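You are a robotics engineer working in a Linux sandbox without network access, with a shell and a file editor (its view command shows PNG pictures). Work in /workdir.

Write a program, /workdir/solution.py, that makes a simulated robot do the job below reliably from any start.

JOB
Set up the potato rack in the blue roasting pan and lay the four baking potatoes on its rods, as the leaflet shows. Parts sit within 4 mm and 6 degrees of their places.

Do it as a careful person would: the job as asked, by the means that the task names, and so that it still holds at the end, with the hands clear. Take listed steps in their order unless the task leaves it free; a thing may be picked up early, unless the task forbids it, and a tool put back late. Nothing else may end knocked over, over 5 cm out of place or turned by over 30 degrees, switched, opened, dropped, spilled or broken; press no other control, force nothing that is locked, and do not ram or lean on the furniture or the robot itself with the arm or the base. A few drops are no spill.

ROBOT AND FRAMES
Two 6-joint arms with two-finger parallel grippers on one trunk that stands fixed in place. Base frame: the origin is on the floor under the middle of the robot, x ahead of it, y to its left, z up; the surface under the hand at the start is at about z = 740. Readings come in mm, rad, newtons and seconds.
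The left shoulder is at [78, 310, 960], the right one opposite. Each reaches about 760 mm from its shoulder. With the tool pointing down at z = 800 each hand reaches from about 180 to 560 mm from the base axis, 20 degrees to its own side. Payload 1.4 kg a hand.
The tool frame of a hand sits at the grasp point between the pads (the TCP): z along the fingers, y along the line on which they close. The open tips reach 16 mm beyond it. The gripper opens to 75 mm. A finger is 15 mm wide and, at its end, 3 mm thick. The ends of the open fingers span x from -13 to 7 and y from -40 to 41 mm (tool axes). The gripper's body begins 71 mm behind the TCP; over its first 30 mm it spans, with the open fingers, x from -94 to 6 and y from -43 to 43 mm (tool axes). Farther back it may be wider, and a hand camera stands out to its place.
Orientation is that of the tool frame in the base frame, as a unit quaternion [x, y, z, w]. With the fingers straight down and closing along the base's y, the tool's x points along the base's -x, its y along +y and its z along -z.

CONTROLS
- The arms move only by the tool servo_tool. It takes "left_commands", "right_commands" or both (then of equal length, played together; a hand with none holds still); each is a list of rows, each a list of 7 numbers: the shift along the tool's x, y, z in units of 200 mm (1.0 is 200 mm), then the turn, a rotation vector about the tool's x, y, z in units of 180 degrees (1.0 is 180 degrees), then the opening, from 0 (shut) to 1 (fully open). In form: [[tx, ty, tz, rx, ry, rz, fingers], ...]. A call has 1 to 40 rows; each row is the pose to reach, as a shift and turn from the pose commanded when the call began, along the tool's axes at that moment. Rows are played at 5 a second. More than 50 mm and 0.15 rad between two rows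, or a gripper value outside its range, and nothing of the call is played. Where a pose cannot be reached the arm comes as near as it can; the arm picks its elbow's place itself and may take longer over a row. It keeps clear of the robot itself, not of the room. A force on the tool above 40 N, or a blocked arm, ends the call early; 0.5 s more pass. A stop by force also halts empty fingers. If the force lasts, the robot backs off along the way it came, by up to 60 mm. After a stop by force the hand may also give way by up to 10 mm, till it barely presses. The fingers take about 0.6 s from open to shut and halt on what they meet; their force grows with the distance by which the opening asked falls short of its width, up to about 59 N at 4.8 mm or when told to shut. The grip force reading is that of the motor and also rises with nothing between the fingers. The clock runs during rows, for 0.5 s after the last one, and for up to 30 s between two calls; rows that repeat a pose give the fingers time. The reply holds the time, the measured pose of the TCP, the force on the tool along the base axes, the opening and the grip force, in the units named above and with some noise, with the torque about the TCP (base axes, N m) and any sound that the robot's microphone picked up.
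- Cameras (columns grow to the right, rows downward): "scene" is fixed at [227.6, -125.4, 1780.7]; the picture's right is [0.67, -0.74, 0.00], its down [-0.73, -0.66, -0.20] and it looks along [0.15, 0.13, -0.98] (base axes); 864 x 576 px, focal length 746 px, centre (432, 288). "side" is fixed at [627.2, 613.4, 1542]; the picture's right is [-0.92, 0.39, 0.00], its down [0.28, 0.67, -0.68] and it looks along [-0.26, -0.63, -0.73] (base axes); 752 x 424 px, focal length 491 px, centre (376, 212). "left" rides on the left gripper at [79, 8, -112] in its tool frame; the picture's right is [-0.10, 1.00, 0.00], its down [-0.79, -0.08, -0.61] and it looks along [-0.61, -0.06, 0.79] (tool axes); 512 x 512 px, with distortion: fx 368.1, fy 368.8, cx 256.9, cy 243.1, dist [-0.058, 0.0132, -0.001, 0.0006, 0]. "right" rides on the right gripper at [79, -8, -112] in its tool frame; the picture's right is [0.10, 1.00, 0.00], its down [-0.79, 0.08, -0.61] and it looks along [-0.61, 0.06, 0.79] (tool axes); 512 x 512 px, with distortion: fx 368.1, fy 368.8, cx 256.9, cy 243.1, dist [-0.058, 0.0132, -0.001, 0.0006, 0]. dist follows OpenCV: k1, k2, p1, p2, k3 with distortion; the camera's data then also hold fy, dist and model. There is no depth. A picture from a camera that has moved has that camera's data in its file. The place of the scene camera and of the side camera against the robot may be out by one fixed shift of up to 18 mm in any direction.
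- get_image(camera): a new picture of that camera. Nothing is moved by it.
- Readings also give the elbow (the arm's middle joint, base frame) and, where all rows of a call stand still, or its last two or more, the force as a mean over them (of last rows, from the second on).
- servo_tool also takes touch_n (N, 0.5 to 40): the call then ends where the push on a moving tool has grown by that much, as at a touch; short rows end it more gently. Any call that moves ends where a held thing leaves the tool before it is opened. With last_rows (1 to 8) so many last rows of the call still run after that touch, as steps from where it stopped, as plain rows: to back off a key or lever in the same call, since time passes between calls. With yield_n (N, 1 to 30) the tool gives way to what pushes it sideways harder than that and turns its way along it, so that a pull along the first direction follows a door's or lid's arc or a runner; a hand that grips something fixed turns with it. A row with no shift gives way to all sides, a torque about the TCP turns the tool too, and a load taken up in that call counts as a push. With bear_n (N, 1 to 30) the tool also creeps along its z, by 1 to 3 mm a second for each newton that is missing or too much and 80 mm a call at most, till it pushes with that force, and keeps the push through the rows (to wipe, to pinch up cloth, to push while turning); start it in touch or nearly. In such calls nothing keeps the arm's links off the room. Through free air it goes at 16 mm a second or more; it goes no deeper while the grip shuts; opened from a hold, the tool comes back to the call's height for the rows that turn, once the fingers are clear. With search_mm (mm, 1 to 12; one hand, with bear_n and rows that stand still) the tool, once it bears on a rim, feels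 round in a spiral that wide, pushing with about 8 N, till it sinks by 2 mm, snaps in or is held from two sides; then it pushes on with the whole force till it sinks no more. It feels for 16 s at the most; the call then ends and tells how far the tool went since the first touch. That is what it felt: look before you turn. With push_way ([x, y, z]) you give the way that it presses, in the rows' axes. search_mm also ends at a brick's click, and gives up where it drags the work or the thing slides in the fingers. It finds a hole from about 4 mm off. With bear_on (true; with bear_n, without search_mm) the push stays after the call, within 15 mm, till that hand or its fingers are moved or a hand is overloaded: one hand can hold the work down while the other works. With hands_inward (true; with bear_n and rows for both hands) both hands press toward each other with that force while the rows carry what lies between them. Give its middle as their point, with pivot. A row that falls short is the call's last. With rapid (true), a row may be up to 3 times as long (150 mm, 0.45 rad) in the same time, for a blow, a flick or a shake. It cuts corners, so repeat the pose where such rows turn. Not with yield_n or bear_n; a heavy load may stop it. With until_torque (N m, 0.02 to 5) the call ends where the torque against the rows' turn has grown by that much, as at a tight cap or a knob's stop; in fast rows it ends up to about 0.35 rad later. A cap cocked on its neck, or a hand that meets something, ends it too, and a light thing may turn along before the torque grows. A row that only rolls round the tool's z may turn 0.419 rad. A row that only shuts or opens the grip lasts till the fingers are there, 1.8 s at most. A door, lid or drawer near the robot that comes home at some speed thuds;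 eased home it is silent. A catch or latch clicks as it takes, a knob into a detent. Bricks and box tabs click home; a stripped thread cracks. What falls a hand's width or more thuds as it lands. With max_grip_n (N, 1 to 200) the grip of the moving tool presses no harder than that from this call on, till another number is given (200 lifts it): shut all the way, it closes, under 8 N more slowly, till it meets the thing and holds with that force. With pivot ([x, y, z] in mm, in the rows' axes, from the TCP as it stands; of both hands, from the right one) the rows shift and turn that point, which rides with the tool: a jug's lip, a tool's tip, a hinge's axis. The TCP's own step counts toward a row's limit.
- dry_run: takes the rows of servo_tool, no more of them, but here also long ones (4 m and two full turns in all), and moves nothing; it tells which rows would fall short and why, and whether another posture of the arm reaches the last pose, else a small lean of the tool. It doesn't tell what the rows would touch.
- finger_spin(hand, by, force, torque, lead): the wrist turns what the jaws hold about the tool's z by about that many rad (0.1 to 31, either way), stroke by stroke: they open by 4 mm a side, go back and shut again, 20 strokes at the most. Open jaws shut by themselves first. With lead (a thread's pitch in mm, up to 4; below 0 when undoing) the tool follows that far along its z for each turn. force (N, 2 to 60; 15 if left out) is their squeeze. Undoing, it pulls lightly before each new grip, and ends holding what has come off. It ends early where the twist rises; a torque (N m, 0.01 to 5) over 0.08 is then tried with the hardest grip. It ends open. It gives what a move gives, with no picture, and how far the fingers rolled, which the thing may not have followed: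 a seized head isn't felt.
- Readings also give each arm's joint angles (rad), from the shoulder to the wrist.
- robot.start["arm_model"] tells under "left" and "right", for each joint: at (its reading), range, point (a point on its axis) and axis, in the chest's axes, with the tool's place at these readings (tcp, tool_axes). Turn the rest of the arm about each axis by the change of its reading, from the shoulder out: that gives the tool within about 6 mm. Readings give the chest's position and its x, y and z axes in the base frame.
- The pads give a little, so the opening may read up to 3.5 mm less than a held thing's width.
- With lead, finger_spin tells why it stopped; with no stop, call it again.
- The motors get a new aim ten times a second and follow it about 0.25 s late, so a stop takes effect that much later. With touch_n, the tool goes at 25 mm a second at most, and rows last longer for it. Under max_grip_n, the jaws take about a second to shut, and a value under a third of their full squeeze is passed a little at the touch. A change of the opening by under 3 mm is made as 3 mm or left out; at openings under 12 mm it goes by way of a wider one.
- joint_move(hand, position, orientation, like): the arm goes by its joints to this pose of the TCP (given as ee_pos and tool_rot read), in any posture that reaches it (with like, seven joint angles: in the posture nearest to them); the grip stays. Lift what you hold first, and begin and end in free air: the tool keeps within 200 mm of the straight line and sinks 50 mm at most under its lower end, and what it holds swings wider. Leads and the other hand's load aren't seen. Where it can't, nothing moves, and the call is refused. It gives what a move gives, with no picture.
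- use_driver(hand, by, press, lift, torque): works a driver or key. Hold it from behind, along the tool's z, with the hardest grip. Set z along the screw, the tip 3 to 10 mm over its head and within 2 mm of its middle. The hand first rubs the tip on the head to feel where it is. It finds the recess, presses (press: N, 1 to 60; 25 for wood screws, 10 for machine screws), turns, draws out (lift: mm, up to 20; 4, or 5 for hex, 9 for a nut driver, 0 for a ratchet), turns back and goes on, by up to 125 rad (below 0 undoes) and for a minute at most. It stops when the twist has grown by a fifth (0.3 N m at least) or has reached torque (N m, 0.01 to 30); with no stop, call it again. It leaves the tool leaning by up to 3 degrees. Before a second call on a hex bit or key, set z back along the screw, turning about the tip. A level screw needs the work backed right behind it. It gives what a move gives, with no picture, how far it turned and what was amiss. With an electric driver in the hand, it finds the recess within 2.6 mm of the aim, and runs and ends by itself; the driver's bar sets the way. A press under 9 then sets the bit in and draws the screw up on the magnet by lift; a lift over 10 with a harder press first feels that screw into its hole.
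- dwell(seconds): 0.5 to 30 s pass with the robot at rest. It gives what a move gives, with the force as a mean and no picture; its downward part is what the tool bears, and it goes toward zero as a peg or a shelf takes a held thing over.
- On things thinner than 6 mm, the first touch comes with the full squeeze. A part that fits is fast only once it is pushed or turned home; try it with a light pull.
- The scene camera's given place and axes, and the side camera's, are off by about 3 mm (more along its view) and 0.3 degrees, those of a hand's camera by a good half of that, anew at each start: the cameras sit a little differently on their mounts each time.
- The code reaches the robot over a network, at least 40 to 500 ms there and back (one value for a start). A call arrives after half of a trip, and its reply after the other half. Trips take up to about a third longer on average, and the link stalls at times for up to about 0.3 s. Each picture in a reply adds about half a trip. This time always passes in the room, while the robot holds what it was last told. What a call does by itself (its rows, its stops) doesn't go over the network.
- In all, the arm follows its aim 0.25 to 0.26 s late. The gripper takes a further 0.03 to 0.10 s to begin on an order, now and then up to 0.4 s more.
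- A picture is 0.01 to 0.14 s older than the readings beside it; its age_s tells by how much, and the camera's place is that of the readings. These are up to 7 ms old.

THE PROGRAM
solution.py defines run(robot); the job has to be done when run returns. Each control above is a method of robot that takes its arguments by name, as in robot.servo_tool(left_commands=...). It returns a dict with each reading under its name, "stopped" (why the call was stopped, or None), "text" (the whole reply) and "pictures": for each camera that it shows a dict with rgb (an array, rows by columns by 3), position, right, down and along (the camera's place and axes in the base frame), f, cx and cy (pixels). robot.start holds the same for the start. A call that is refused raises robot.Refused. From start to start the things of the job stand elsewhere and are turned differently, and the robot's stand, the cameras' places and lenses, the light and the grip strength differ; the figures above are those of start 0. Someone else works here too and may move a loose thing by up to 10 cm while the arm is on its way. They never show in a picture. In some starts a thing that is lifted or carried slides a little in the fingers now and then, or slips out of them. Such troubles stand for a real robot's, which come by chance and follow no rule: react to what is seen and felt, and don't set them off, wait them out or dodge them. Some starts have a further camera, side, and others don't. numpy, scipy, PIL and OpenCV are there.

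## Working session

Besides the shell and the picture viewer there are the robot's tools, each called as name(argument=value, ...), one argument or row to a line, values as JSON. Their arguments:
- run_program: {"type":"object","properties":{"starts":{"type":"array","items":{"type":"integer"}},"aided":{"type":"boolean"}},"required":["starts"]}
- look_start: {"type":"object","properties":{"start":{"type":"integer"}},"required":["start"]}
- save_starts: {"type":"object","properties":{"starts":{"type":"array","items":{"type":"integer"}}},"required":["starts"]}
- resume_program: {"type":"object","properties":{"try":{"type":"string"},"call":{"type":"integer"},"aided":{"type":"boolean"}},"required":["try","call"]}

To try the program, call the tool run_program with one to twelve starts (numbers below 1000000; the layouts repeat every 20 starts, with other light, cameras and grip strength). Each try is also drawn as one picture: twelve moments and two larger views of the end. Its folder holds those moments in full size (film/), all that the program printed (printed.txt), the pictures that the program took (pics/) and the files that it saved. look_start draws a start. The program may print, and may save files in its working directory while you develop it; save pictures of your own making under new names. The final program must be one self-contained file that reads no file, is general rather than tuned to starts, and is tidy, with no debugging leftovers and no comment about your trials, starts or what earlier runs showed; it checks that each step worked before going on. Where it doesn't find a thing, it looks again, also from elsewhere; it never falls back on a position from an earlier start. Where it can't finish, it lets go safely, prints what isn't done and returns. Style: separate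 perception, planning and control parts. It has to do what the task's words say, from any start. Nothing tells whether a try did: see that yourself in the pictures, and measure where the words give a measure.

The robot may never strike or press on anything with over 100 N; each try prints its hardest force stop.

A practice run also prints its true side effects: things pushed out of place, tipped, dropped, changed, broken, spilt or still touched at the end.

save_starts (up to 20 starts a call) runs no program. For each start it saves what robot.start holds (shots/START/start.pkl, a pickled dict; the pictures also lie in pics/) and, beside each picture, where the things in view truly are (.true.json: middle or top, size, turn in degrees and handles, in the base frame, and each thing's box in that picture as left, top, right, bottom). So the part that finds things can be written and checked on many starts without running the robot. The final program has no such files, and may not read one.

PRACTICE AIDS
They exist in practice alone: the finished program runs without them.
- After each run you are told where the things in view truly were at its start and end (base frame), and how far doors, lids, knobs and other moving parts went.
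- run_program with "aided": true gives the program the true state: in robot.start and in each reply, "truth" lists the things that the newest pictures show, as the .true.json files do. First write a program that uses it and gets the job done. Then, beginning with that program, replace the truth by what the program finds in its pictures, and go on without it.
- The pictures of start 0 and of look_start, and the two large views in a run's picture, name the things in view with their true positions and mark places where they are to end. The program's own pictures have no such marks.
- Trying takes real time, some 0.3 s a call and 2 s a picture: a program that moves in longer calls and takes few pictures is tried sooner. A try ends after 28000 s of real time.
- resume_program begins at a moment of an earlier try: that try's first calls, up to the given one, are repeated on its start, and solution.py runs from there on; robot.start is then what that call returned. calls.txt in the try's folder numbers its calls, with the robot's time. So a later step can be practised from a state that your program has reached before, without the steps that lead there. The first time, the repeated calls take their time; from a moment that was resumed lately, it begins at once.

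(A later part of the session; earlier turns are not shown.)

View /workdir/runs/040_start80/film.png

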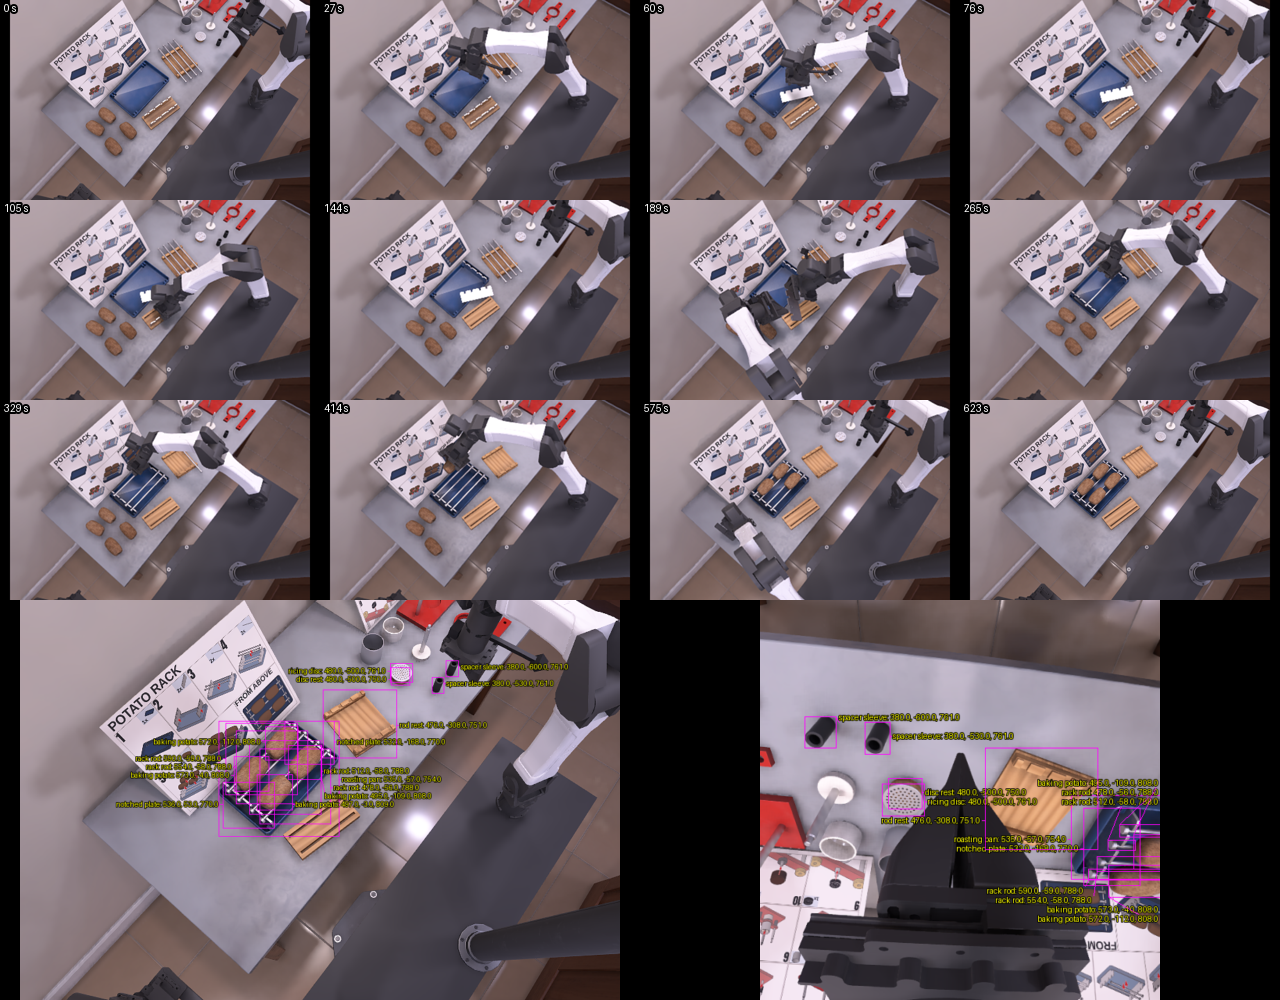

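run_program(
  starts=[90,91,92,93,94,95,96,97,98,99],
)

```text
start 90: the program ran to its end; ended at 722 s after 445 calls; force stops 0; side effects: none; picture: runs/041_start90/film.png
truly, at the start (base frame, mm): roasting pan middle [585.0, -100.0, 754.0], turned -90.0 degrees; notched plate middle [394.0, -168.0, 772.0], turned -102.0 degrees; notched plate middle [441.0, -179.0, 772.0], turned -102.0 degrees; rack rod middle [510.0, -318.0, 762.0], turned 10.0 degrees; rack rod middle [515.0, -351.0, 762.0], turned 10.0 degrees; rack rod middle [521.0, -383.0, 762.0], turned 10.0 degrees; rack rod middle [527.0, -416.0, 762.0], turned 10.0 degrees; baking potato middle [484.0, 90.0, 760.0], turned -6.0 degrees; baking potato middle [486.0, 188.0, 760.0], turned 175.0 degrees; baking potato middle [611.0, 100.0, 760.0], turned -178.0 degrees; baking potato middle [610.0, 178.0, 760.0], turned 7.0 degrees; spacer sleeve middle [430.0, -580.0, 761.0], turned -90.0 degrees; spacer sleeve middle [430.0, -650.0, 761.0], turned -90.0 degrees; ricing disc middle [530.0, -550.0, 761.0], turned -90.0 degrees; disc rest middle [530.0, -550.0, 750.0], turned -90.0 degrees; press plunger middle [530.0, -650.0, 797.0], turned -90.0 degrees
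truly, at the end (base frame, mm): roasting pan middle [585.0, -100.0, 754.0], turned -90.0 degrees; notched plate middle [584.0, 10.0, 770.0], turned 0.0 degrees; notched plate middle [584.0, -210.0, 770.0], turned 180.0 degrees; rack rod middle [564.0, -99.0, 788.0], turned 90.0 degrees; rack rod middle [528.0, -99.0, 788.0], turned 90.0 degrees; rack rod middle [639.0, -99.0, 788.0], turned 90.0 degrees; rack rod middle [604.0, -100.0, 788.0], turned 90.0 degrees; baking potato middle [623.0, -50.0, 808.0], turned 91.0 degrees; baking potato middle [622.0, -152.0, 808.0], turned 93.0 degrees; baking potato middle [546.0, -153.0, 808.0], turned 90.0 degrees; baking potato middle [546.0, -48.0, 808.0], turned -88.0 degrees; spacer sleeve middle [430.0, -580.0, 761.0], turned -90.0 degrees; spacer sleeve middle [430.0, -650.0, 761.0], turned -90.0 degrees; rod rest middle [518.0, -368.0, 751.0], turned -80.0 degrees; ricing disc middle [530.0, -550.0, 761.0], turned -90.0 degrees; disc rest middle [530.0, -550.0, 750.0], turned -90.0 degrees
The job is done.

start 91: the program ran to its end; ended at 652 s after 322 calls; force stops 0; side effects: none; picture: runs/041_start91/film.png
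truly, at the start (base frame, mm): roasting pan middle [570.0, -53.0, 754.0], turned -85.0 degrees; notched plate middle [393.0, 1.0, 772.0], turned -92.0 degrees; notched plate middle [441.0, -1.0, 772.0], turned -92.0 degrees; rack rod middle [477.0, -235.0, 762.0], turned -3.0 degrees; rack rod middle [476.0, -268.0, 762.0], turned -3.0 degrees; rack rod middle [474.0, -301.0, 762.0], turned -3.0 degrees; rack rod middle [473.0, -334.0, 762.0], turned -3.0 degrees; baking potato middle [484.0, 140.0, 760.0], turned -6.0 degrees; baking potato middle [486.0, 238.0, 760.0], turned 175.0 degrees; baking potato middle [611.0, 150.0, 760.0], turned -178.0 degrees; baking potato middle [610.0, 228.0, 760.0], turned 7.0 degrees; rod rest middle [475.0, -285.0, 751.0], turned -93.0 degrees; plate holder middle [417.0, 0.0, 749.0], turned -92.0 degrees; spacer sleeve middle [430.0, -530.0, 761.0], turned -90.0 degrees; ricing disc middle [530.0, -500.0, 761.0], turned -90.0 degrees; disc rest middle [530.0, -500.0, 750.0], turned -90.0 degrees
truly, at the end (base frame, mm): roasting pan middle [570.0, -53.0, 754.0], turned -85.0 degrees; notched plate middle [560.0, 57.0, 770.0], turned 5.0 degrees; notched plate middle [579.0, -162.0, 770.0], turned -175.0 degrees; rack rod middle [548.0, -55.0, 788.0], turned 95.0 degrees; rack rod middle [514.0, -57.0, 788.0], turned 95.0 degrees; rack rod middle [624.0, -46.0, 788.0], turned 95.0 degrees; rack rod middle [589.0, -50.0, 788.0], turned 95.0 degrees; baking potato middle [603.0, 2.0, 808.0], turned 98.0 degrees; baking potato middle [612.0, -102.0, 808.0], turned 98.0 degrees; baking potato middle [536.0, -108.0, 808.0], turned 96.0 degrees; baking potato middle [527.0, -4.0, 808.0], turned -83.0 degrees; spacer sleeve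 middle [430.0, -530.0, 761.0], turned -90.0 degrees; spacer sleeve middle [430.0, -600.0, 761.0], turned -90.0 degrees; ricing disc middle [530.0, -500.0, 761.0], turned -90.0 degrees; rod rest middle [475.0, -285.0, 751.0], turned -93.0 degrees; disc rest middle [530.0, -500.0, 750.0], turned -90.0 degrees
The job is done.

start 92: the program ran to its end; ended at 647 s after 385 calls; force stops 0; side effects: none; picture: runs/041_start92/film.png
truly, at the start (base frame, mm): roasting pan middle [576.0, -63.0, 754.0], turned -90.0 degrees; notched plate middle [397.0, -96.0, 772.0], turned -97.0 degrees; notched plate middle [444.0, -102.0, 772.0], turned -97.0 degrees; rack rod middle [540.0, -285.0, 762.0], turned -18.0 degrees; rack rod middle [529.0, -317.0, 762.0], turned -18.0 degrees; rack rod middle [519.0, -348.0, 762.0], turned -18.0 degrees; rack rod middle [509.0, -379.0, 762.0], turned -18.0 degrees; baking potato middle [484.0, 140.0, 760.0], turned -6.0 degrees; baking potato middle [486.0, 238.0, 760.0], turned 175.0 degrees; baking potato middle [611.0, 150.0, 760.0], turned -178.0 degrees; baking potato middle [610.0, 228.0, 760.0], turned 7.0 degrees; spacer sleeve middle [430.0, -530.0, 761.0], turned -90.0 degrees; spacer sleeve middle [430.0, -600.0, 761.0], turned -90.0 degrees; ricing disc middle [530.0, -500.0, 761.0], turned -90.0 degrees; disc rest middle [530.0, -500.0, 750.0], turned -90.0 degrees; press plunger middle [530.0, -600.0, 797.0], turned -90.0 degrees
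truly, at the end (base frame, mm): roasting pan middle [576.0, -63.0, 754.0], turned -90.0 degrees; notched plate middle [574.0, 47.0, 770.0], turned 0.0 degrees; notched plate middle [576.0, -173.0, 770.0], turned -180.0 degrees; rack rod middle [554.0, -63.0, 788.0], turned 90.0 degrees; rack rod middle [519.0, -63.0, 788.0], turned 90.0 degrees; rack rod middle [630.0, -62.0, 788.0], turned 90.0 degrees; rack rod middle [595.0, -63.0, 788.0], turned 90.0 degrees; baking potato middle [612.0, -12.0, 808.0], turned 91.0 degrees; baking potato middle [614.0, -117.0, 808.0], turned 92.0 degrees; baking potato middle [537.0, -114.0, 808.0], turned 90.0 degrees; baking potato middle [536.0, -11.0, 808.0], turned -88.0 degrees; spacer sleeve middle [430.0, -530.0, 761.0], turned -90.0 degrees; spacer sleeve middle [430.0, -600.0, 761.0], turned -90.0 degrees; ricing disc middle [530.0, -500.0, 761.0], turned -90.0 degrees; disc rest middle [530.0, -500.0, 750.0], turned -90.0 degrees; rod rest middle [524.0, -333.0, 751.0], turned -108.0 degrees
The job is done.

start 93: the program ran to its end; ended at 524 s after 309 calls; force stops 0; side effects: none; picture: runs/041_start93/film.png
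truly, at the start (base frame, mm): roasting pan middle [528.0, -70.0, 754.0], turned -90.0 degrees; notched plate middle [336.0, -31.0, 772.0], turned -102.0 degrees; notched plate middle [383.0, -42.0, 772.0], turned -102.0 degrees; rack rod middle [472.0, -279.0, 762.0], turned -23.0 degrees; rack rod middle [460.0, -310.0, 762.0], turned -23.0 degrees; rack rod middle [447.0, -340.0, 762.0], turned -23.0 degrees; rack rod middle [434.0, -371.0, 762.0], turned -23.0 degrees; baking potato middle [434.0, 140.0, 760.0], turned -6.0 degrees; baking potato middle [436.0, 238.0, 760.0], turned 175.0 degrees; baking potato middle [561.0, 150.0, 760.0], turned -178.0 degrees; baking potato middle [560.0, 228.0, 760.0], turned 7.0 degrees; plate holder middle [360.0, -37.0, 749.0], turned -102.0 degrees; rod rest middle [453.0, -326.0, 751.0], turned -113.0 degrees; ricing disc middle [480.0, -500.0, 761.0], turned -90.0 degrees; spacer sleeve middle [380.0, -530.0, 761.0], turned -90.0 degrees; disc rest middle [480.0, -500.0, 750.0], turned -90.0 degrees
truly, at the end (base frame, mm): roasting pan middle [528.0, -70.0, 754.0], turned -90.0 degrees; notched plate middle [528.0, 40.0, 770.0], turned 0.0 degrees; notched plate middle [527.0, -180.0, 770.0], turned 180.0 degrees; rack rod middle [506.0, -70.0, 788.0], turned 90.0 degrees; rack rod middle [472.0, -70.0, 788.0], turned 90.0 degrees; rack rod middle [583.0, -69.0, 788.0], turned 90.0 degrees; rack rod middle [548.0, -70.0, 788.0], turned 90.0 degrees; baking potato middle [566.0, -17.0, 808.0], turned 91.0 degrees; baking potato middle [489.0, -122.0, 808.0], turned 92.0 degrees; baking potato middle [565.0, -122.0, 808.0], turned 92.0 degrees; baking potato middle [489.0, -18.0, 808.0], turned -88.0 degrees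; spacer sleeve middle [380.0, -530.0, 761.0], turned -90.0 degrees; spacer sleeve middle [380.0, -600.0, 761.0], turned -90.0 degrees; ricing disc middle [480.0, -500.0, 761.0], turned -90.0 degrees; disc rest middle [480.0, -500.0, 750.0], turned -90.0 degrees; rod rest middle [453.0, -326.0, 751.0], turned -113.0 degrees
The job is done.

start 94: the program ran to its end; ended at 766 s after 599 calls; force stops 0; side effects: none; picture: runs/041_start94/film.png
truly, at the start (base frame, mm): roasting pan middle [585.0, -50.0, 754.0], turned -90.0 degrees; notched plate middle [400.0, -26.0, 772.0], turned -77.0 degrees; notched plate middle [447.0, -15.0, 772.0], turned -77.0 degrees; rack rod middle [502.0, -282.0, 762.0], turned 18.0 degrees; rack rod middle [512.0, -313.0, 762.0], turned 18.0 degrees; rack rod middle [523.0, -344.0, 762.0], turned 18.0 degrees; rack rod middle [533.0, -376.0, 762.0], turned 18.0 degrees; baking potato middle [484.0, 140.0, 760.0], turned -6.0 degrees; baking potato middle [486.0, 238.0, 760.0], turned 175.0 degrees; baking potato middle [611.0, 150.0, 760.0], turned -178.0 degrees; baking potato middle [610.0, 228.0, 760.0], turned 7.0 degrees; plate holder middle [424.0, -21.0, 749.0], turned -77.0 degrees; rod rest middle [518.0, -329.0, 751.0], turned -72.0 degrees
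truly, at the end (base frame, mm): roasting pan middle [585.0, -50.0, 754.0], turned -90.0 degrees; notched plate middle [584.0, 59.0, 770.0], turned 0.0 degrees; notched plate middle [584.0, -160.0, 770.0], turned 180.0 degrees; rack rod middle [564.0, -50.0, 788.0], turned 90.0 degrees; rack rod middle [529.0, -50.0, 788.0], turned 90.0 degrees; rack rod middle [640.0, -49.0, 788.0], turned 90.0 degrees; rack rod middle [604.0, -51.0, 788.0], turned 90.0 degrees; baking potato middle [623.0, 0.0, 808.0], turned 92.0 degrees; baking potato middle [623.0, -104.0, 808.0], turned 92.0 degrees; baking potato middle [546.0, -102.0, 808.0], turned 91.0 degrees; baking potato middle [546.0, 1.0, 808.0], turned -87.0 degrees; spacer sleeve middle [430.0, -530.0, 761.0], turned -90.0 degrees; spacer sleeve middle [430.0, -600.0, 761.0], turned -90.0 degrees; ricing disc middle [530.0, -500.0, 761.0], turned -90.0 degrees; disc rest middle [530.0, -500.0, 750.0], turned -90.0 degrees; rod rest middle [517.0, -330.0, 751.0], turned -71.0 degrees
The job is done.

start 95: the program ran to its end; ended at 660 s after 369 calls; force stops 0; side effects: none; picture: runs/041_start95/film.png
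truly, at the start (base frame, mm): roasting pan middle [526.0, -19.0, 754.0], turned -89.0 degrees; notched plate middle [336.0, -50.0, 772.0], turned -102.0 degrees; notched plate middle [383.0, -60.0, 772.0], turned -102.0 degrees; rack rod middle [475.0, -200.0, 762.0], turned 2.0 degrees; rack rod middle [476.0, -233.0, 762.0], turned 2.0 degrees; rack rod middle [477.0, -266.0, 762.0], turned 2.0 degrees; rack rod middle [478.0, -299.0, 762.0], turned 2.0 degrees; baking potato middle [434.0, 190.0, 760.0], turned -6.0 degrees; baking potato middle [436.0, 288.0, 760.0], turned 175.0 degrees; baking potato middle [561.0, 200.0, 760.0], turned -178.0 degrees; baking potato middle [560.0, 278.0, 760.0], turned 7.0 degrees; spacer sleeve middle [380.0, -480.0, 761.0], turned -90.0 degrees; spacer sleeve middle [380.0, -550.0, 761.0], turned -90.0 degrees; ricing disc middle [480.0, -450.0, 761.0], turned -90.0 degrees; disc rest middle [480.0, -450.0, 750.0], turned -90.0 degrees; press plunger middle [480.0, -550.0, 797.0], turned -90.0 degrees
truly, at the end (base frame, mm): roasting pan middle [526.0, -19.0, 754.0], turned -89.0 degrees; notched plate middle [523.0, 91.0, 770.0], turned 1.0 degrees; notched plate middle [527.0, -129.0, 770.0], turned -179.0 degrees; rack rod middle [504.0, -19.0, 788.0], turned 91.0 degrees; rack rod middle [469.0, -20.0, 788.0], turned 91.0 degrees; rack rod middle [580.0, -17.0, 788.0], turned 91.0 degrees; rack rod middle [546.0, -18.0, 788.0], turned 91.0 degrees; baking potato middle [487.0, -71.0, 808.0], turned -87.0 degrees; baking potato middle [562.0, 33.0, 808.0], turned 93.0 degrees; baking potato middle [565.0, -72.0, 808.0], turned 93.0 degrees; baking potato middle [486.0, 33.0, 808.0], turned -86.0 degrees; spacer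 sleeve middle [380.0, -480.0, 761.0], turned -90.0 degrees; spacer sleeve middle [380.0, -550.0, 761.0], turned -90.0 degrees; ricing disc middle [480.0, -450.0, 761.0], turned -90.0 degrees; disc rest middle [480.0, -450.0, 750.0], turned -90.0 degrees; press plunger middle [480.0, -550.0, 797.0], turned -90.0 degrees
The job is done.

start 96: the program ran to its end; ended at 676 s after 391 calls; force stops 0; side effects: none; picture: runs/041_start96/film.png
truly, at the start (base frame, mm): roasting pan middle [518.0, -1.0, 754.0], turned -89.0 degrees; notched plate middle [333.0, -48.0, 772.0], turned -91.0 degrees; notched plate middle [381.0, -49.0, 772.0], turned -91.0 degrees; rack rod middle [485.0, -233.0, 762.0], turned 1.0 degrees; rack rod middle [485.0, -266.0, 762.0], turned 1.0 degrees; rack rod middle [486.0, -299.0, 762.0], turned 1.0 degrees; rack rod middle [487.0, -332.0, 762.0], turned 1.0 degrees; baking potato middle [434.0, 190.0, 760.0], turned -6.0 degrees; baking potato middle [436.0, 288.0, 760.0], turned 175.0 degrees; baking potato middle [561.0, 200.0, 760.0], turned -178.0 degrees; baking potato middle [560.0, 278.0, 760.0], turned 7.0 degrees; plate holder middle [357.0, -48.0, 749.0], turned -91.0 degrees; rod rest middle [486.0, -283.0, 751.0], turned -89.0 degrees; spacer sleeve middle [380.0, -480.0, 761.0], turned -90.0 degrees; ricing disc middle [480.0, -450.0, 761.0], turned -90.0 degrees; disc rest middle [480.0, -450.0, 750.0], turned -90.0 degrees
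truly, at the end (base frame, mm): roasting pan middle [518.0, -1.0, 754.0], turned -89.0 degrees; notched plate middle [519.0, -111.0, 770.0], turned -179.0 degrees; notched plate middle [515.0, 109.0, 770.0], turned 1.0 degrees; rack rod middle [496.0, -1.0, 788.0], turned 91.0 degrees; rack rod middle [461.0, -3.0, 788.0], turned 91.0 degrees; rack rod middle [573.0, 0.0, 788.0], turned 91.0 degrees; rack rod middle [537.0, -1.0, 788.0], turned 91.0 degrees; baking potato middle [479.0, -52.0, 808.0], turned -88.0 degrees; baking potato middle [556.0, -52.0, 808.0], turned 94.0 degrees; baking potato middle [554.0, 53.0, 808.0], turned 92.0 degrees; baking potato middle [477.0, 50.0, 809.0], turned -85.0 degrees; spacer sleeve middle [380.0, -480.0, 761.0], turned -90.0 degrees; spacer sleeve middle [380.0, -550.0, 761.0], turned -90.0 degrees; ricing disc middle [480.0, -450.0, 761.0], turned -90.0 degrees; disc rest middle [480.0, -450.0, 750.0], turned -90.0 degrees; press plunger middle [480.0, -550.0, 797.0], turned -90.0 degrees
Trouble with the right plate: the plate has slid in the fingers
Trouble with the left plate: no plate is to be found that the fingers can get at
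Trouble with the left plate: the fingers didn't get hold of the plate
The job is done.

start 97: the program ran to its end; ended at 480 s after 320 calls; force stops 0; side effects: none; picture: runs/041_start97/film.png
truly, at the start (base frame, mm): roasting pan middle [523.0, -54.0, 754.0], turned -94.0 degrees; notched plate middle [327.0, -115.0, 772.0], turned -94.0 degrees; notched plate middle [375.0, -118.0, 772.0], turned -94.0 degrees; rack rod middle [445.0, -268.0, 762.0], turned -17.0 degrees; rack rod middle [436.0, -299.0, 762.0], turned -17.0 degrees; rack rod middle [426.0, -331.0, 762.0], turned -17.0 degrees; rack rod middle [416.0, -362.0, 762.0], turned -17.0 degrees; baking potato middle [434.0, 140.0, 760.0], turned -6.0 degrees; baking potato middle [436.0, 238.0, 760.0], turned 175.0 degrees; baking potato middle [561.0, 150.0, 760.0], turned -178.0 degrees; baking potato middle [560.0, 228.0, 760.0], turned 7.0 degrees; plate holder middle [351.0, -116.0, 749.0], turned -94.0 degrees; rod rest middle [431.0, -316.0, 751.0], turned -107.0 degrees; spacer sleeve middle [380.0, -530.0, 761.0], turned -90.0 degrees; ricing disc middle [480.0, -500.0, 761.0], turned -90.0 degrees; disc rest middle [480.0, -500.0, 750.0], turned -90.0 degrees
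truly, at the end (base frame, mm): roasting pan middle [523.0, -54.0, 754.0], turned -94.0 degrees; notched plate middle [529.0, 56.0, 770.0], turned -4.0 degrees; notched plate middle [514.0, -163.0, 770.0], turned 176.0 degrees; rack rod middle [500.0, -52.0, 788.0], turned 86.0 degrees; rack rod middle [466.0, -50.0, 788.0], turned 86.0 degrees; rack rod middle [577.0, -57.0, 788.0], turned 86.0 degrees; rack rod middle [542.0, -55.0, 788.0], turned 86.0 degrees; baking potato middle [564.0, -5.0, 808.0], turned 88.0 degrees; baking potato middle [556.0, -109.0, 808.0], turned 89.0 degrees; baking potato middle [480.0, -105.0, 808.0], turned 89.0 degrees; baking potato middle [486.0, 2.0, 808.0], turned -93.0 degrees; spacer sleeve middle [380.0, -530.0, 761.0], turned -90.0 degrees; spacer sleeve middle [380.0, -600.0, 761.0], turned -90.0 degrees; ricing disc middle [480.0, -500.0, 761.0], turned -90.0 degrees; rod rest middle [431.0, -316.0, 751.0], turned -107.0 degrees; disc rest middle [480.0, -500.0, 750.0], turned -90.0 degrees
The job is done.

start 98: the program ran to its end; ended at 728 s after 461 calls; force stops 0; side effects: none; picture: runs/041_start98/film.png
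truly, at the start (base frame, mm): roasting pan middle [584.0, -7.0, 754.0], turned -90.0 degrees; notched plate middle [382.0, -47.0, 772.0], turned -95.0 degrees; notched plate middle [429.0, -50.0, 772.0], turned -95.0 degrees; rack rod middle [476.0, -184.0, 762.0], turned 2.0 degrees; rack rod middle [476.0, -217.0, 762.0], turned 2.0 degrees; rack rod middle [477.0, -250.0, 762.0], turned 2.0 degrees; rack rod middle [478.0, -283.0, 762.0], turned 2.0 degrees; baking potato middle [484.0, 190.0, 760.0], turned -6.0 degrees; baking potato middle [486.0, 288.0, 760.0], turned 175.0 degrees; baking potato middle [611.0, 200.0, 760.0], turned -178.0 degrees; baking potato middle [610.0, 278.0, 760.0], turned 7.0 degrees; spacer sleeve middle [430.0, -480.0, 761.0], turned -90.0 degrees; spacer sleeve middle [430.0, -550.0, 761.0], turned -90.0 degrees; ricing disc middle [530.0, -450.0, 761.0], turned -90.0 degrees; disc rest middle [530.0, -450.0, 750.0], turned -90.0 degrees; press plunger middle [530.0, -550.0, 797.0], turned -90.0 degrees
truly, at the end (base frame, mm): roasting pan middle [584.0, -7.0, 754.0], turned -90.0 degrees; notched plate middle [583.0, 103.0, 770.0], turned 0.0 degrees; notched plate middle [584.0, -117.0, 770.0], turned -180.0 degrees; rack rod middle [563.0, -7.0, 788.0], turned 90.0 degrees; rack rod middle [528.0, -8.0, 788.0], turned 90.0 degrees; rack rod middle [639.0, -8.0, 788.0], turned 90.0 degrees; rack rod middle [604.0, -8.0, 788.0], turned 90.0 degrees; baking potato middle [545.0, -60.0, 808.0], turned -87.0 degrees; baking potato middle [622.0, 45.0, 808.0], turned 93.0 degrees; baking potato middle [623.0, -59.0, 808.0], turned 93.0 degrees; baking potato middle [544.0, 46.0, 808.0], turned -89.0 degrees; spacer sleeve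 middle [430.0, -480.0, 761.0], turned -90.0 degrees; spacer sleeve middle [430.0, -550.0, 761.0], turned -90.0 degrees; ricing disc middle [530.0, -450.0, 761.0], turned -90.0 degrees; disc rest middle [530.0, -450.0, 750.0], turned -90.0 degrees; press plunger middle [530.0, -550.0, 797.0], turned -90.0 degrees
The job is done.

start 99: the program ran to its end; ended at 586 s after 381 calls; force stops 0; side effects: none; picture: runs/041_start99/film.png
truly, at the start (base frame, mm): roasting pan middle [585.0, 0.0, 754.0], turned -90.0 degrees; notched plate middle [399.0, 26.0, 772.0], turned -85.0 degrees; notched plate middle [447.0, 30.0, 772.0], turned -85.0 degrees; rack rod middle [519.0, -199.0, 762.0], turned 1.0 degrees; rack rod middle [520.0, -232.0, 762.0], turned 1.0 degrees; rack rod middle [520.0, -265.0, 762.0], turned 1.0 degrees; rack rod middle [521.0, -298.0, 762.0], turned 1.0 degrees; baking potato middle [484.0, 190.0, 760.0], turned -6.0 degrees; baking potato middle [486.0, 288.0, 760.0], turned 175.0 degrees; baking potato middle [611.0, 200.0, 760.0], turned -178.0 degrees; baking potato middle [610.0, 278.0, 760.0], turned 7.0 degrees; spacer sleeve middle [430.0, -480.0, 761.0], turned -90.0 degrees; spacer sleeve middle [430.0, -550.0, 761.0], turned -90.0 degrees; ricing disc middle [530.0, -450.0, 761.0], turned -90.0 degrees; disc rest middle [530.0, -450.0, 750.0], turned -90.0 degrees; press plunger middle [530.0, -550.0, 797.0], turned -90.0 degrees
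truly, at the end (base frame, mm): roasting pan middle [585.0, 0.0, 754.0], turned -90.0 degrees; notched plate middle [584.0, 110.0, 770.0], turned 0.0 degrees; notched plate middle [584.0, -111.0, 770.0], turned 180.0 degrees; rack rod middle [563.0, -1.0, 788.0], turned 90.0 degrees; rack rod middle [528.0, -1.0, 788.0], turned 90.0 degrees; rack rod middle [640.0, -1.0, 788.0], turned 90.0 degrees; rack rod middle [604.0, -1.0, 788.0], turned 90.0 degrees; baking potato middle [621.0, -52.0, 808.0], turned -90.0 degrees; baking potato middle [546.0, -52.0, 808.0], turned 91.0 degrees; baking potato middle [624.0, 49.0, 808.0], turned 92.0 degrees; baking potato middle [546.0, 51.0, 808.0], turned -88.0 degrees; spacer sleeve middle [430.0, -480.0, 761.0], turned -90.0 degrees; spacer sleeve middle [430.0, -550.0, 761.0], turned -90.0 degrees; ricing disc middle [530.0, -450.0, 761.0], turned -90.0 degrees; disc rest middle [530.0, -450.0, 750.0], turned -90.0 degrees; press plunger middle [530.0, -550.0, 797.0], turned -90.0 degrees
Trouble with rod 1: the plate isn't where it was
The job is done.
```

```bash
cd /workdir && python3 - <<'E'
s=open('meas.py').read()
a=s.index('D={');b=s.index('T=[')
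new='''D={
90:((585,-100,-90),[(584,10,770,0),(584,-210,770,180)],[(564,-99,788,90),(528,-99,788,90),(639,-99,788,90),(604,-100,788,90)],[(623,-50,808,91),(622,-152,808,93),(546,-153,808,90),(546,-48,808,-88)]),
91:((570,-53,-85),[(560,57,770,5),(579,-162,770,-175)],[(548,-55,788,95),(514,-57,788,95),(624,-46,788,95),(589,-50,788,95)],[(603,2,808,98),(612,-102,808,98),(536,-108,808,96),(527,-4,808,-83)]),
92:((576,-63,-90),[(574,47,770,0),(576,-173,770,-180)],[(554,-63,788,90),(519,-63,788,90),(630,-62,788,90),(595,-63,788,90)],[(612,-12,808,91),(614,-117,808,92),(537,-114,808,90),(536,-11,808,-88)]),
93:((528,-70,-90),[(528,40,770,0),(527,-180,770,180)],[(506,-70,788,90),(472,-70,788,90),(583,-69,788,90),(548,-70,788,90)],[(566,-17,808,91),(489,-122,808,92),(565,-122,808,92),(489,-18,808,-88)]),
94:((585,-50,-90),[(584,59,770,0),(584,-160,770,180)],[(564,-50,788,90),(529,-50,788,90),(640,-49,788,90),(604,-51,788,90)],[(623,0,808,92),(623,-104,808,92),(546,-102,808,91),(546,1,808,-87)]),
95:((526,-19,-89),[(523,91,770,1),(527,-129,770,-179)],[(504,-19,788,91),(469,-20,788,91),(580,-17,788,91),(546,-18,788,91)],[(487,-71,808,-87),(562,33,808,93),(565,-72,808,93),(486,33,808,-86)]),
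96:((518,-1,-89),[(519,-111,770,-179),(515,109,770,1)],[(496,-1,788,91),(461,-3,788,91),(573,0,788,91),(537,-1,788,91)],[(479,-52,808,-88),(556,-52,808,94),(554,53,808,92),(477,50,809,-85)]),
97:((523,-54,-94),[(529,56,770,-4),(514,-163,770,176)],[(500,-52,788,86),(466,-50,788,86),(577,-57,788,86),(542,-55,788,86)],[(564,-5,808,88),(556,-109,808,89),(480,-105,808,89),(486,2,808,-93)]),
98:((584,-7,-90),[(583,103,770,0),(584,-117,770,-180)],[(563,-7,788,90),(528,-8,788,90),(639,-8,788,90),(604,-8,788,90)],[(545,-60,808,-87),(622,45,808,93),(623,-59,808,93),(544,46,808,-89)]),
99:((585,0,-90),[(584,110,770,0),(584,-111,770,180)],[(563,-1,788,90),(528,-1,788,90),(640,-1,788,90),(604,-1,788,90)],[(621,-52,808,-90),(546,-52,808,91),(624,49,808,92),(546,51,808,-88)]),
}
'''
open('meas2.py','w').write(s[:a]+new+s[b:])
E
python3 meas2.py; cmp solution.py final.py && cmp solution.py runs/041_start99/solution.py && echo same
```

```text
90 1.0mm 0deg n=2 | 2.2mm 0deg n=4 | 2.0mm 3deg n=4
91 0.8mm 0deg n=2 | 2.3mm 0deg n=4 | 0.8mm 3deg n=4
92 2.0mm 0deg n=2 | 2.0mm 0deg n=4 | 2.2mm 2deg n=4
93 1.0mm 0deg n=2 | 1.0mm 0deg n=4 | 1.0mm 2deg n=4
94 1.4mm 0deg n=2 | 2.2mm 0deg n=4 | 2.0mm 3deg n=4
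95 1.1mm 0deg n=2 | 2.0mm 0deg n=4 | 2.0mm 3deg n=4
96 1.1mm 0deg n=2 | 2.3mm 0deg n=4 | 2.5mm 4deg n=4
97 1.7mm 0deg n=2 | 2.1mm 0deg n=4 | 3.1mm 3deg n=4
98 1.0mm 0deg n=2 | 1.4mm 0deg n=4 | 2.2mm 3deg n=4
99 1.4mm 0deg n=2 | 2.2mm 0deg n=4 | 3.2mm 2deg n=4
same
```

View /workdir/runs/041_start96/film.png

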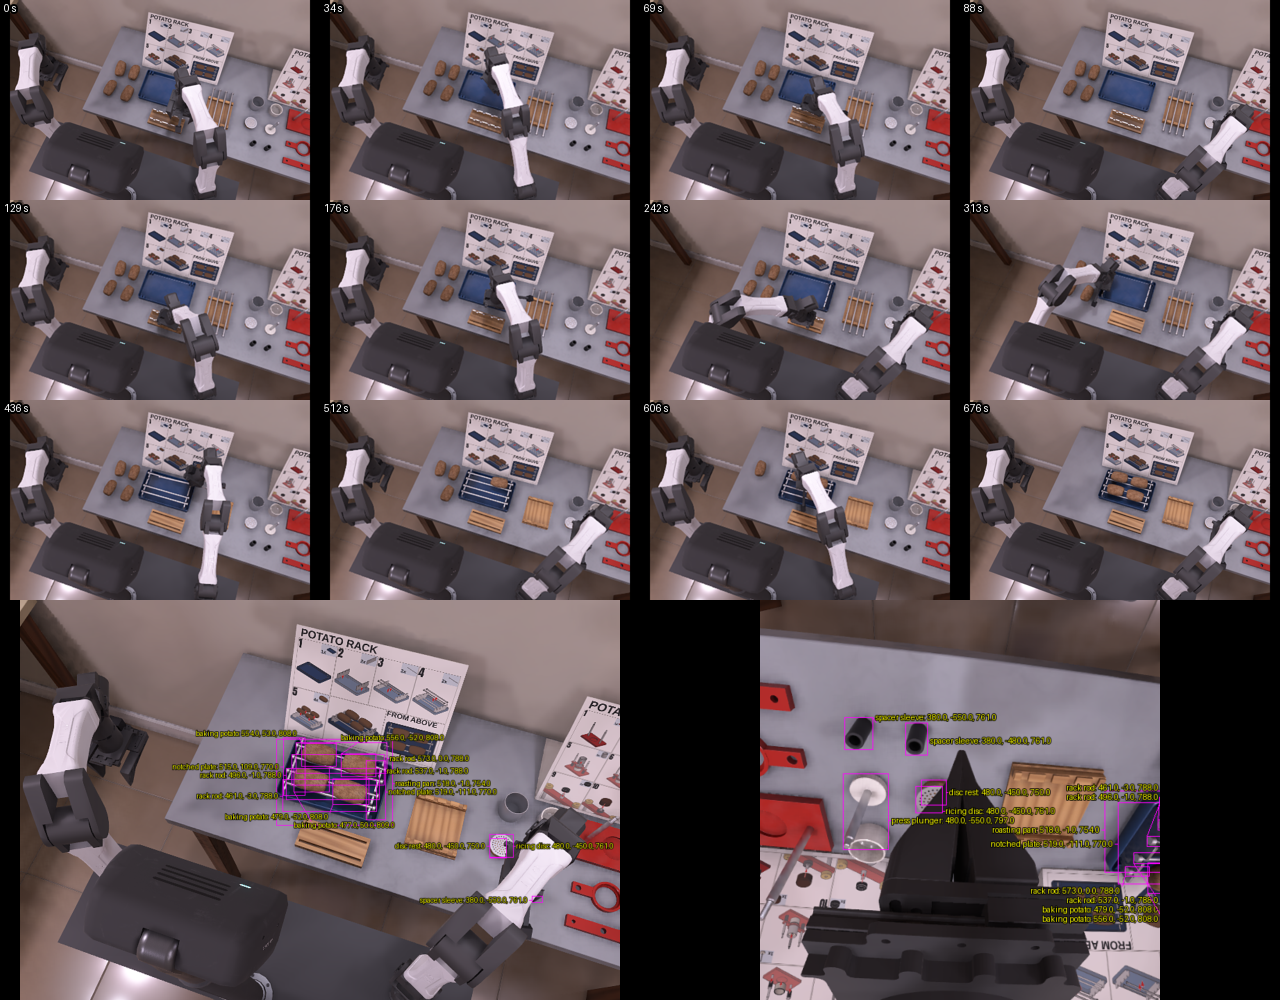

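View /workdir/runs/041_start99/film.png

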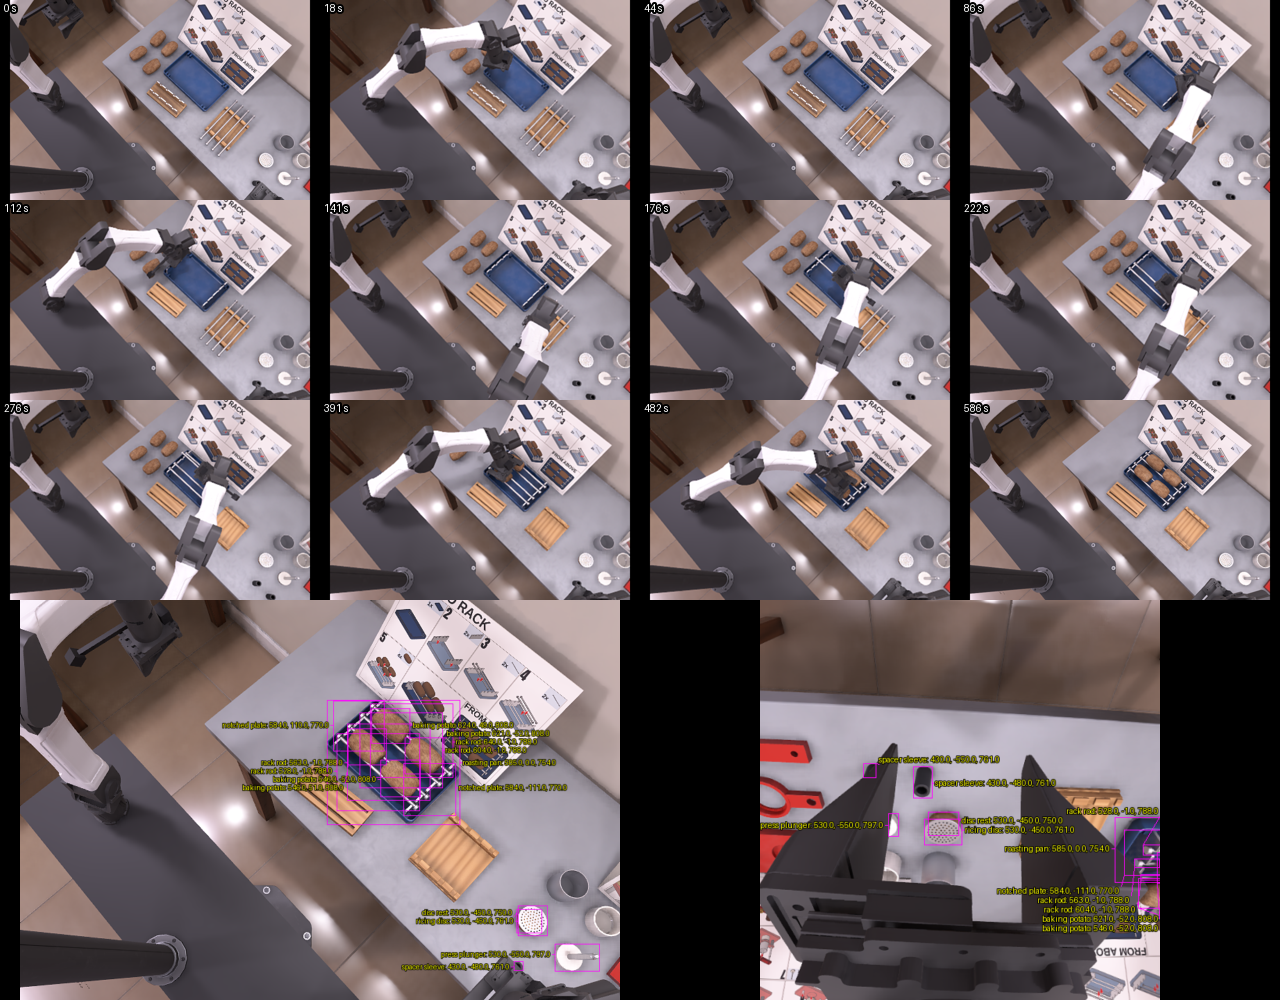

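```bash
cd /workdir && sed -n 1,30p solution.py; echo ...; grep -niE "trial|earlier run|layout|truth|start [0-9]|open\(|np\.load|pickle|imwrite|imread" solution.py; grep -n "print(" solution.py; grep -n "^# ==\|^# ---\|^def run" solution.py | head -30
```

```text
"""Sets up the potato rack in the roasting pan and lays the four potatoes on its rods.

The parts of this file are geometry, perception, planning, the model of the workplace, control,
and the steps of the job. Lengths are in mm; poses are 4 x 4 matrices.

Things are found by fitting their known shapes to the edges in pictures. The arms are calibrated
on the pan as the work goes on, and every part is guided into its place by the camera on the hand.
"""
import collections
import contextlib
import copy
import itertools

import cv2
import numpy as np
from numpy.linalg import inv, norm
from scipy.linalg import block_diag
from scipy.ndimage import gaussian_filter1d
from scipy.spatial.transform import Rotation

# ======================================================================================
# GEOMETRY
# ======================================================================================

DEG = np.pi / 180
HANDS = ("left", "right")
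SIDE = {"left": 1, "right": -1}
TABLE_Z = 740.0
DOWN = np.diag([-1.0, 1.0, -1.0])

...
912:    def footprint(self, vertices, T, size):
932:            body = self.footprint(shape.vertices, T, size)
2089:                print("Trouble with %s: %s" % (step.name, trouble))
2101:                print("Trouble with parking the arms: %s" % trouble)
2738:    print("Not done: %s." % ", ".join(step.name for step in steps) if steps else "The job is done.")
21:# ======================================================================================
23:# ======================================================================================
159:# ======================================================================================
161:# ======================================================================================
1218:# ======================================================================================
1220:# ======================================================================================
1481:# ======================================================================================
1485:# ======================================================================================
1643:# ======================================================================================
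1645:# ======================================================================================
2104:# ======================================================================================
2108:# ======================================================================================
2731:def run(robot):
```

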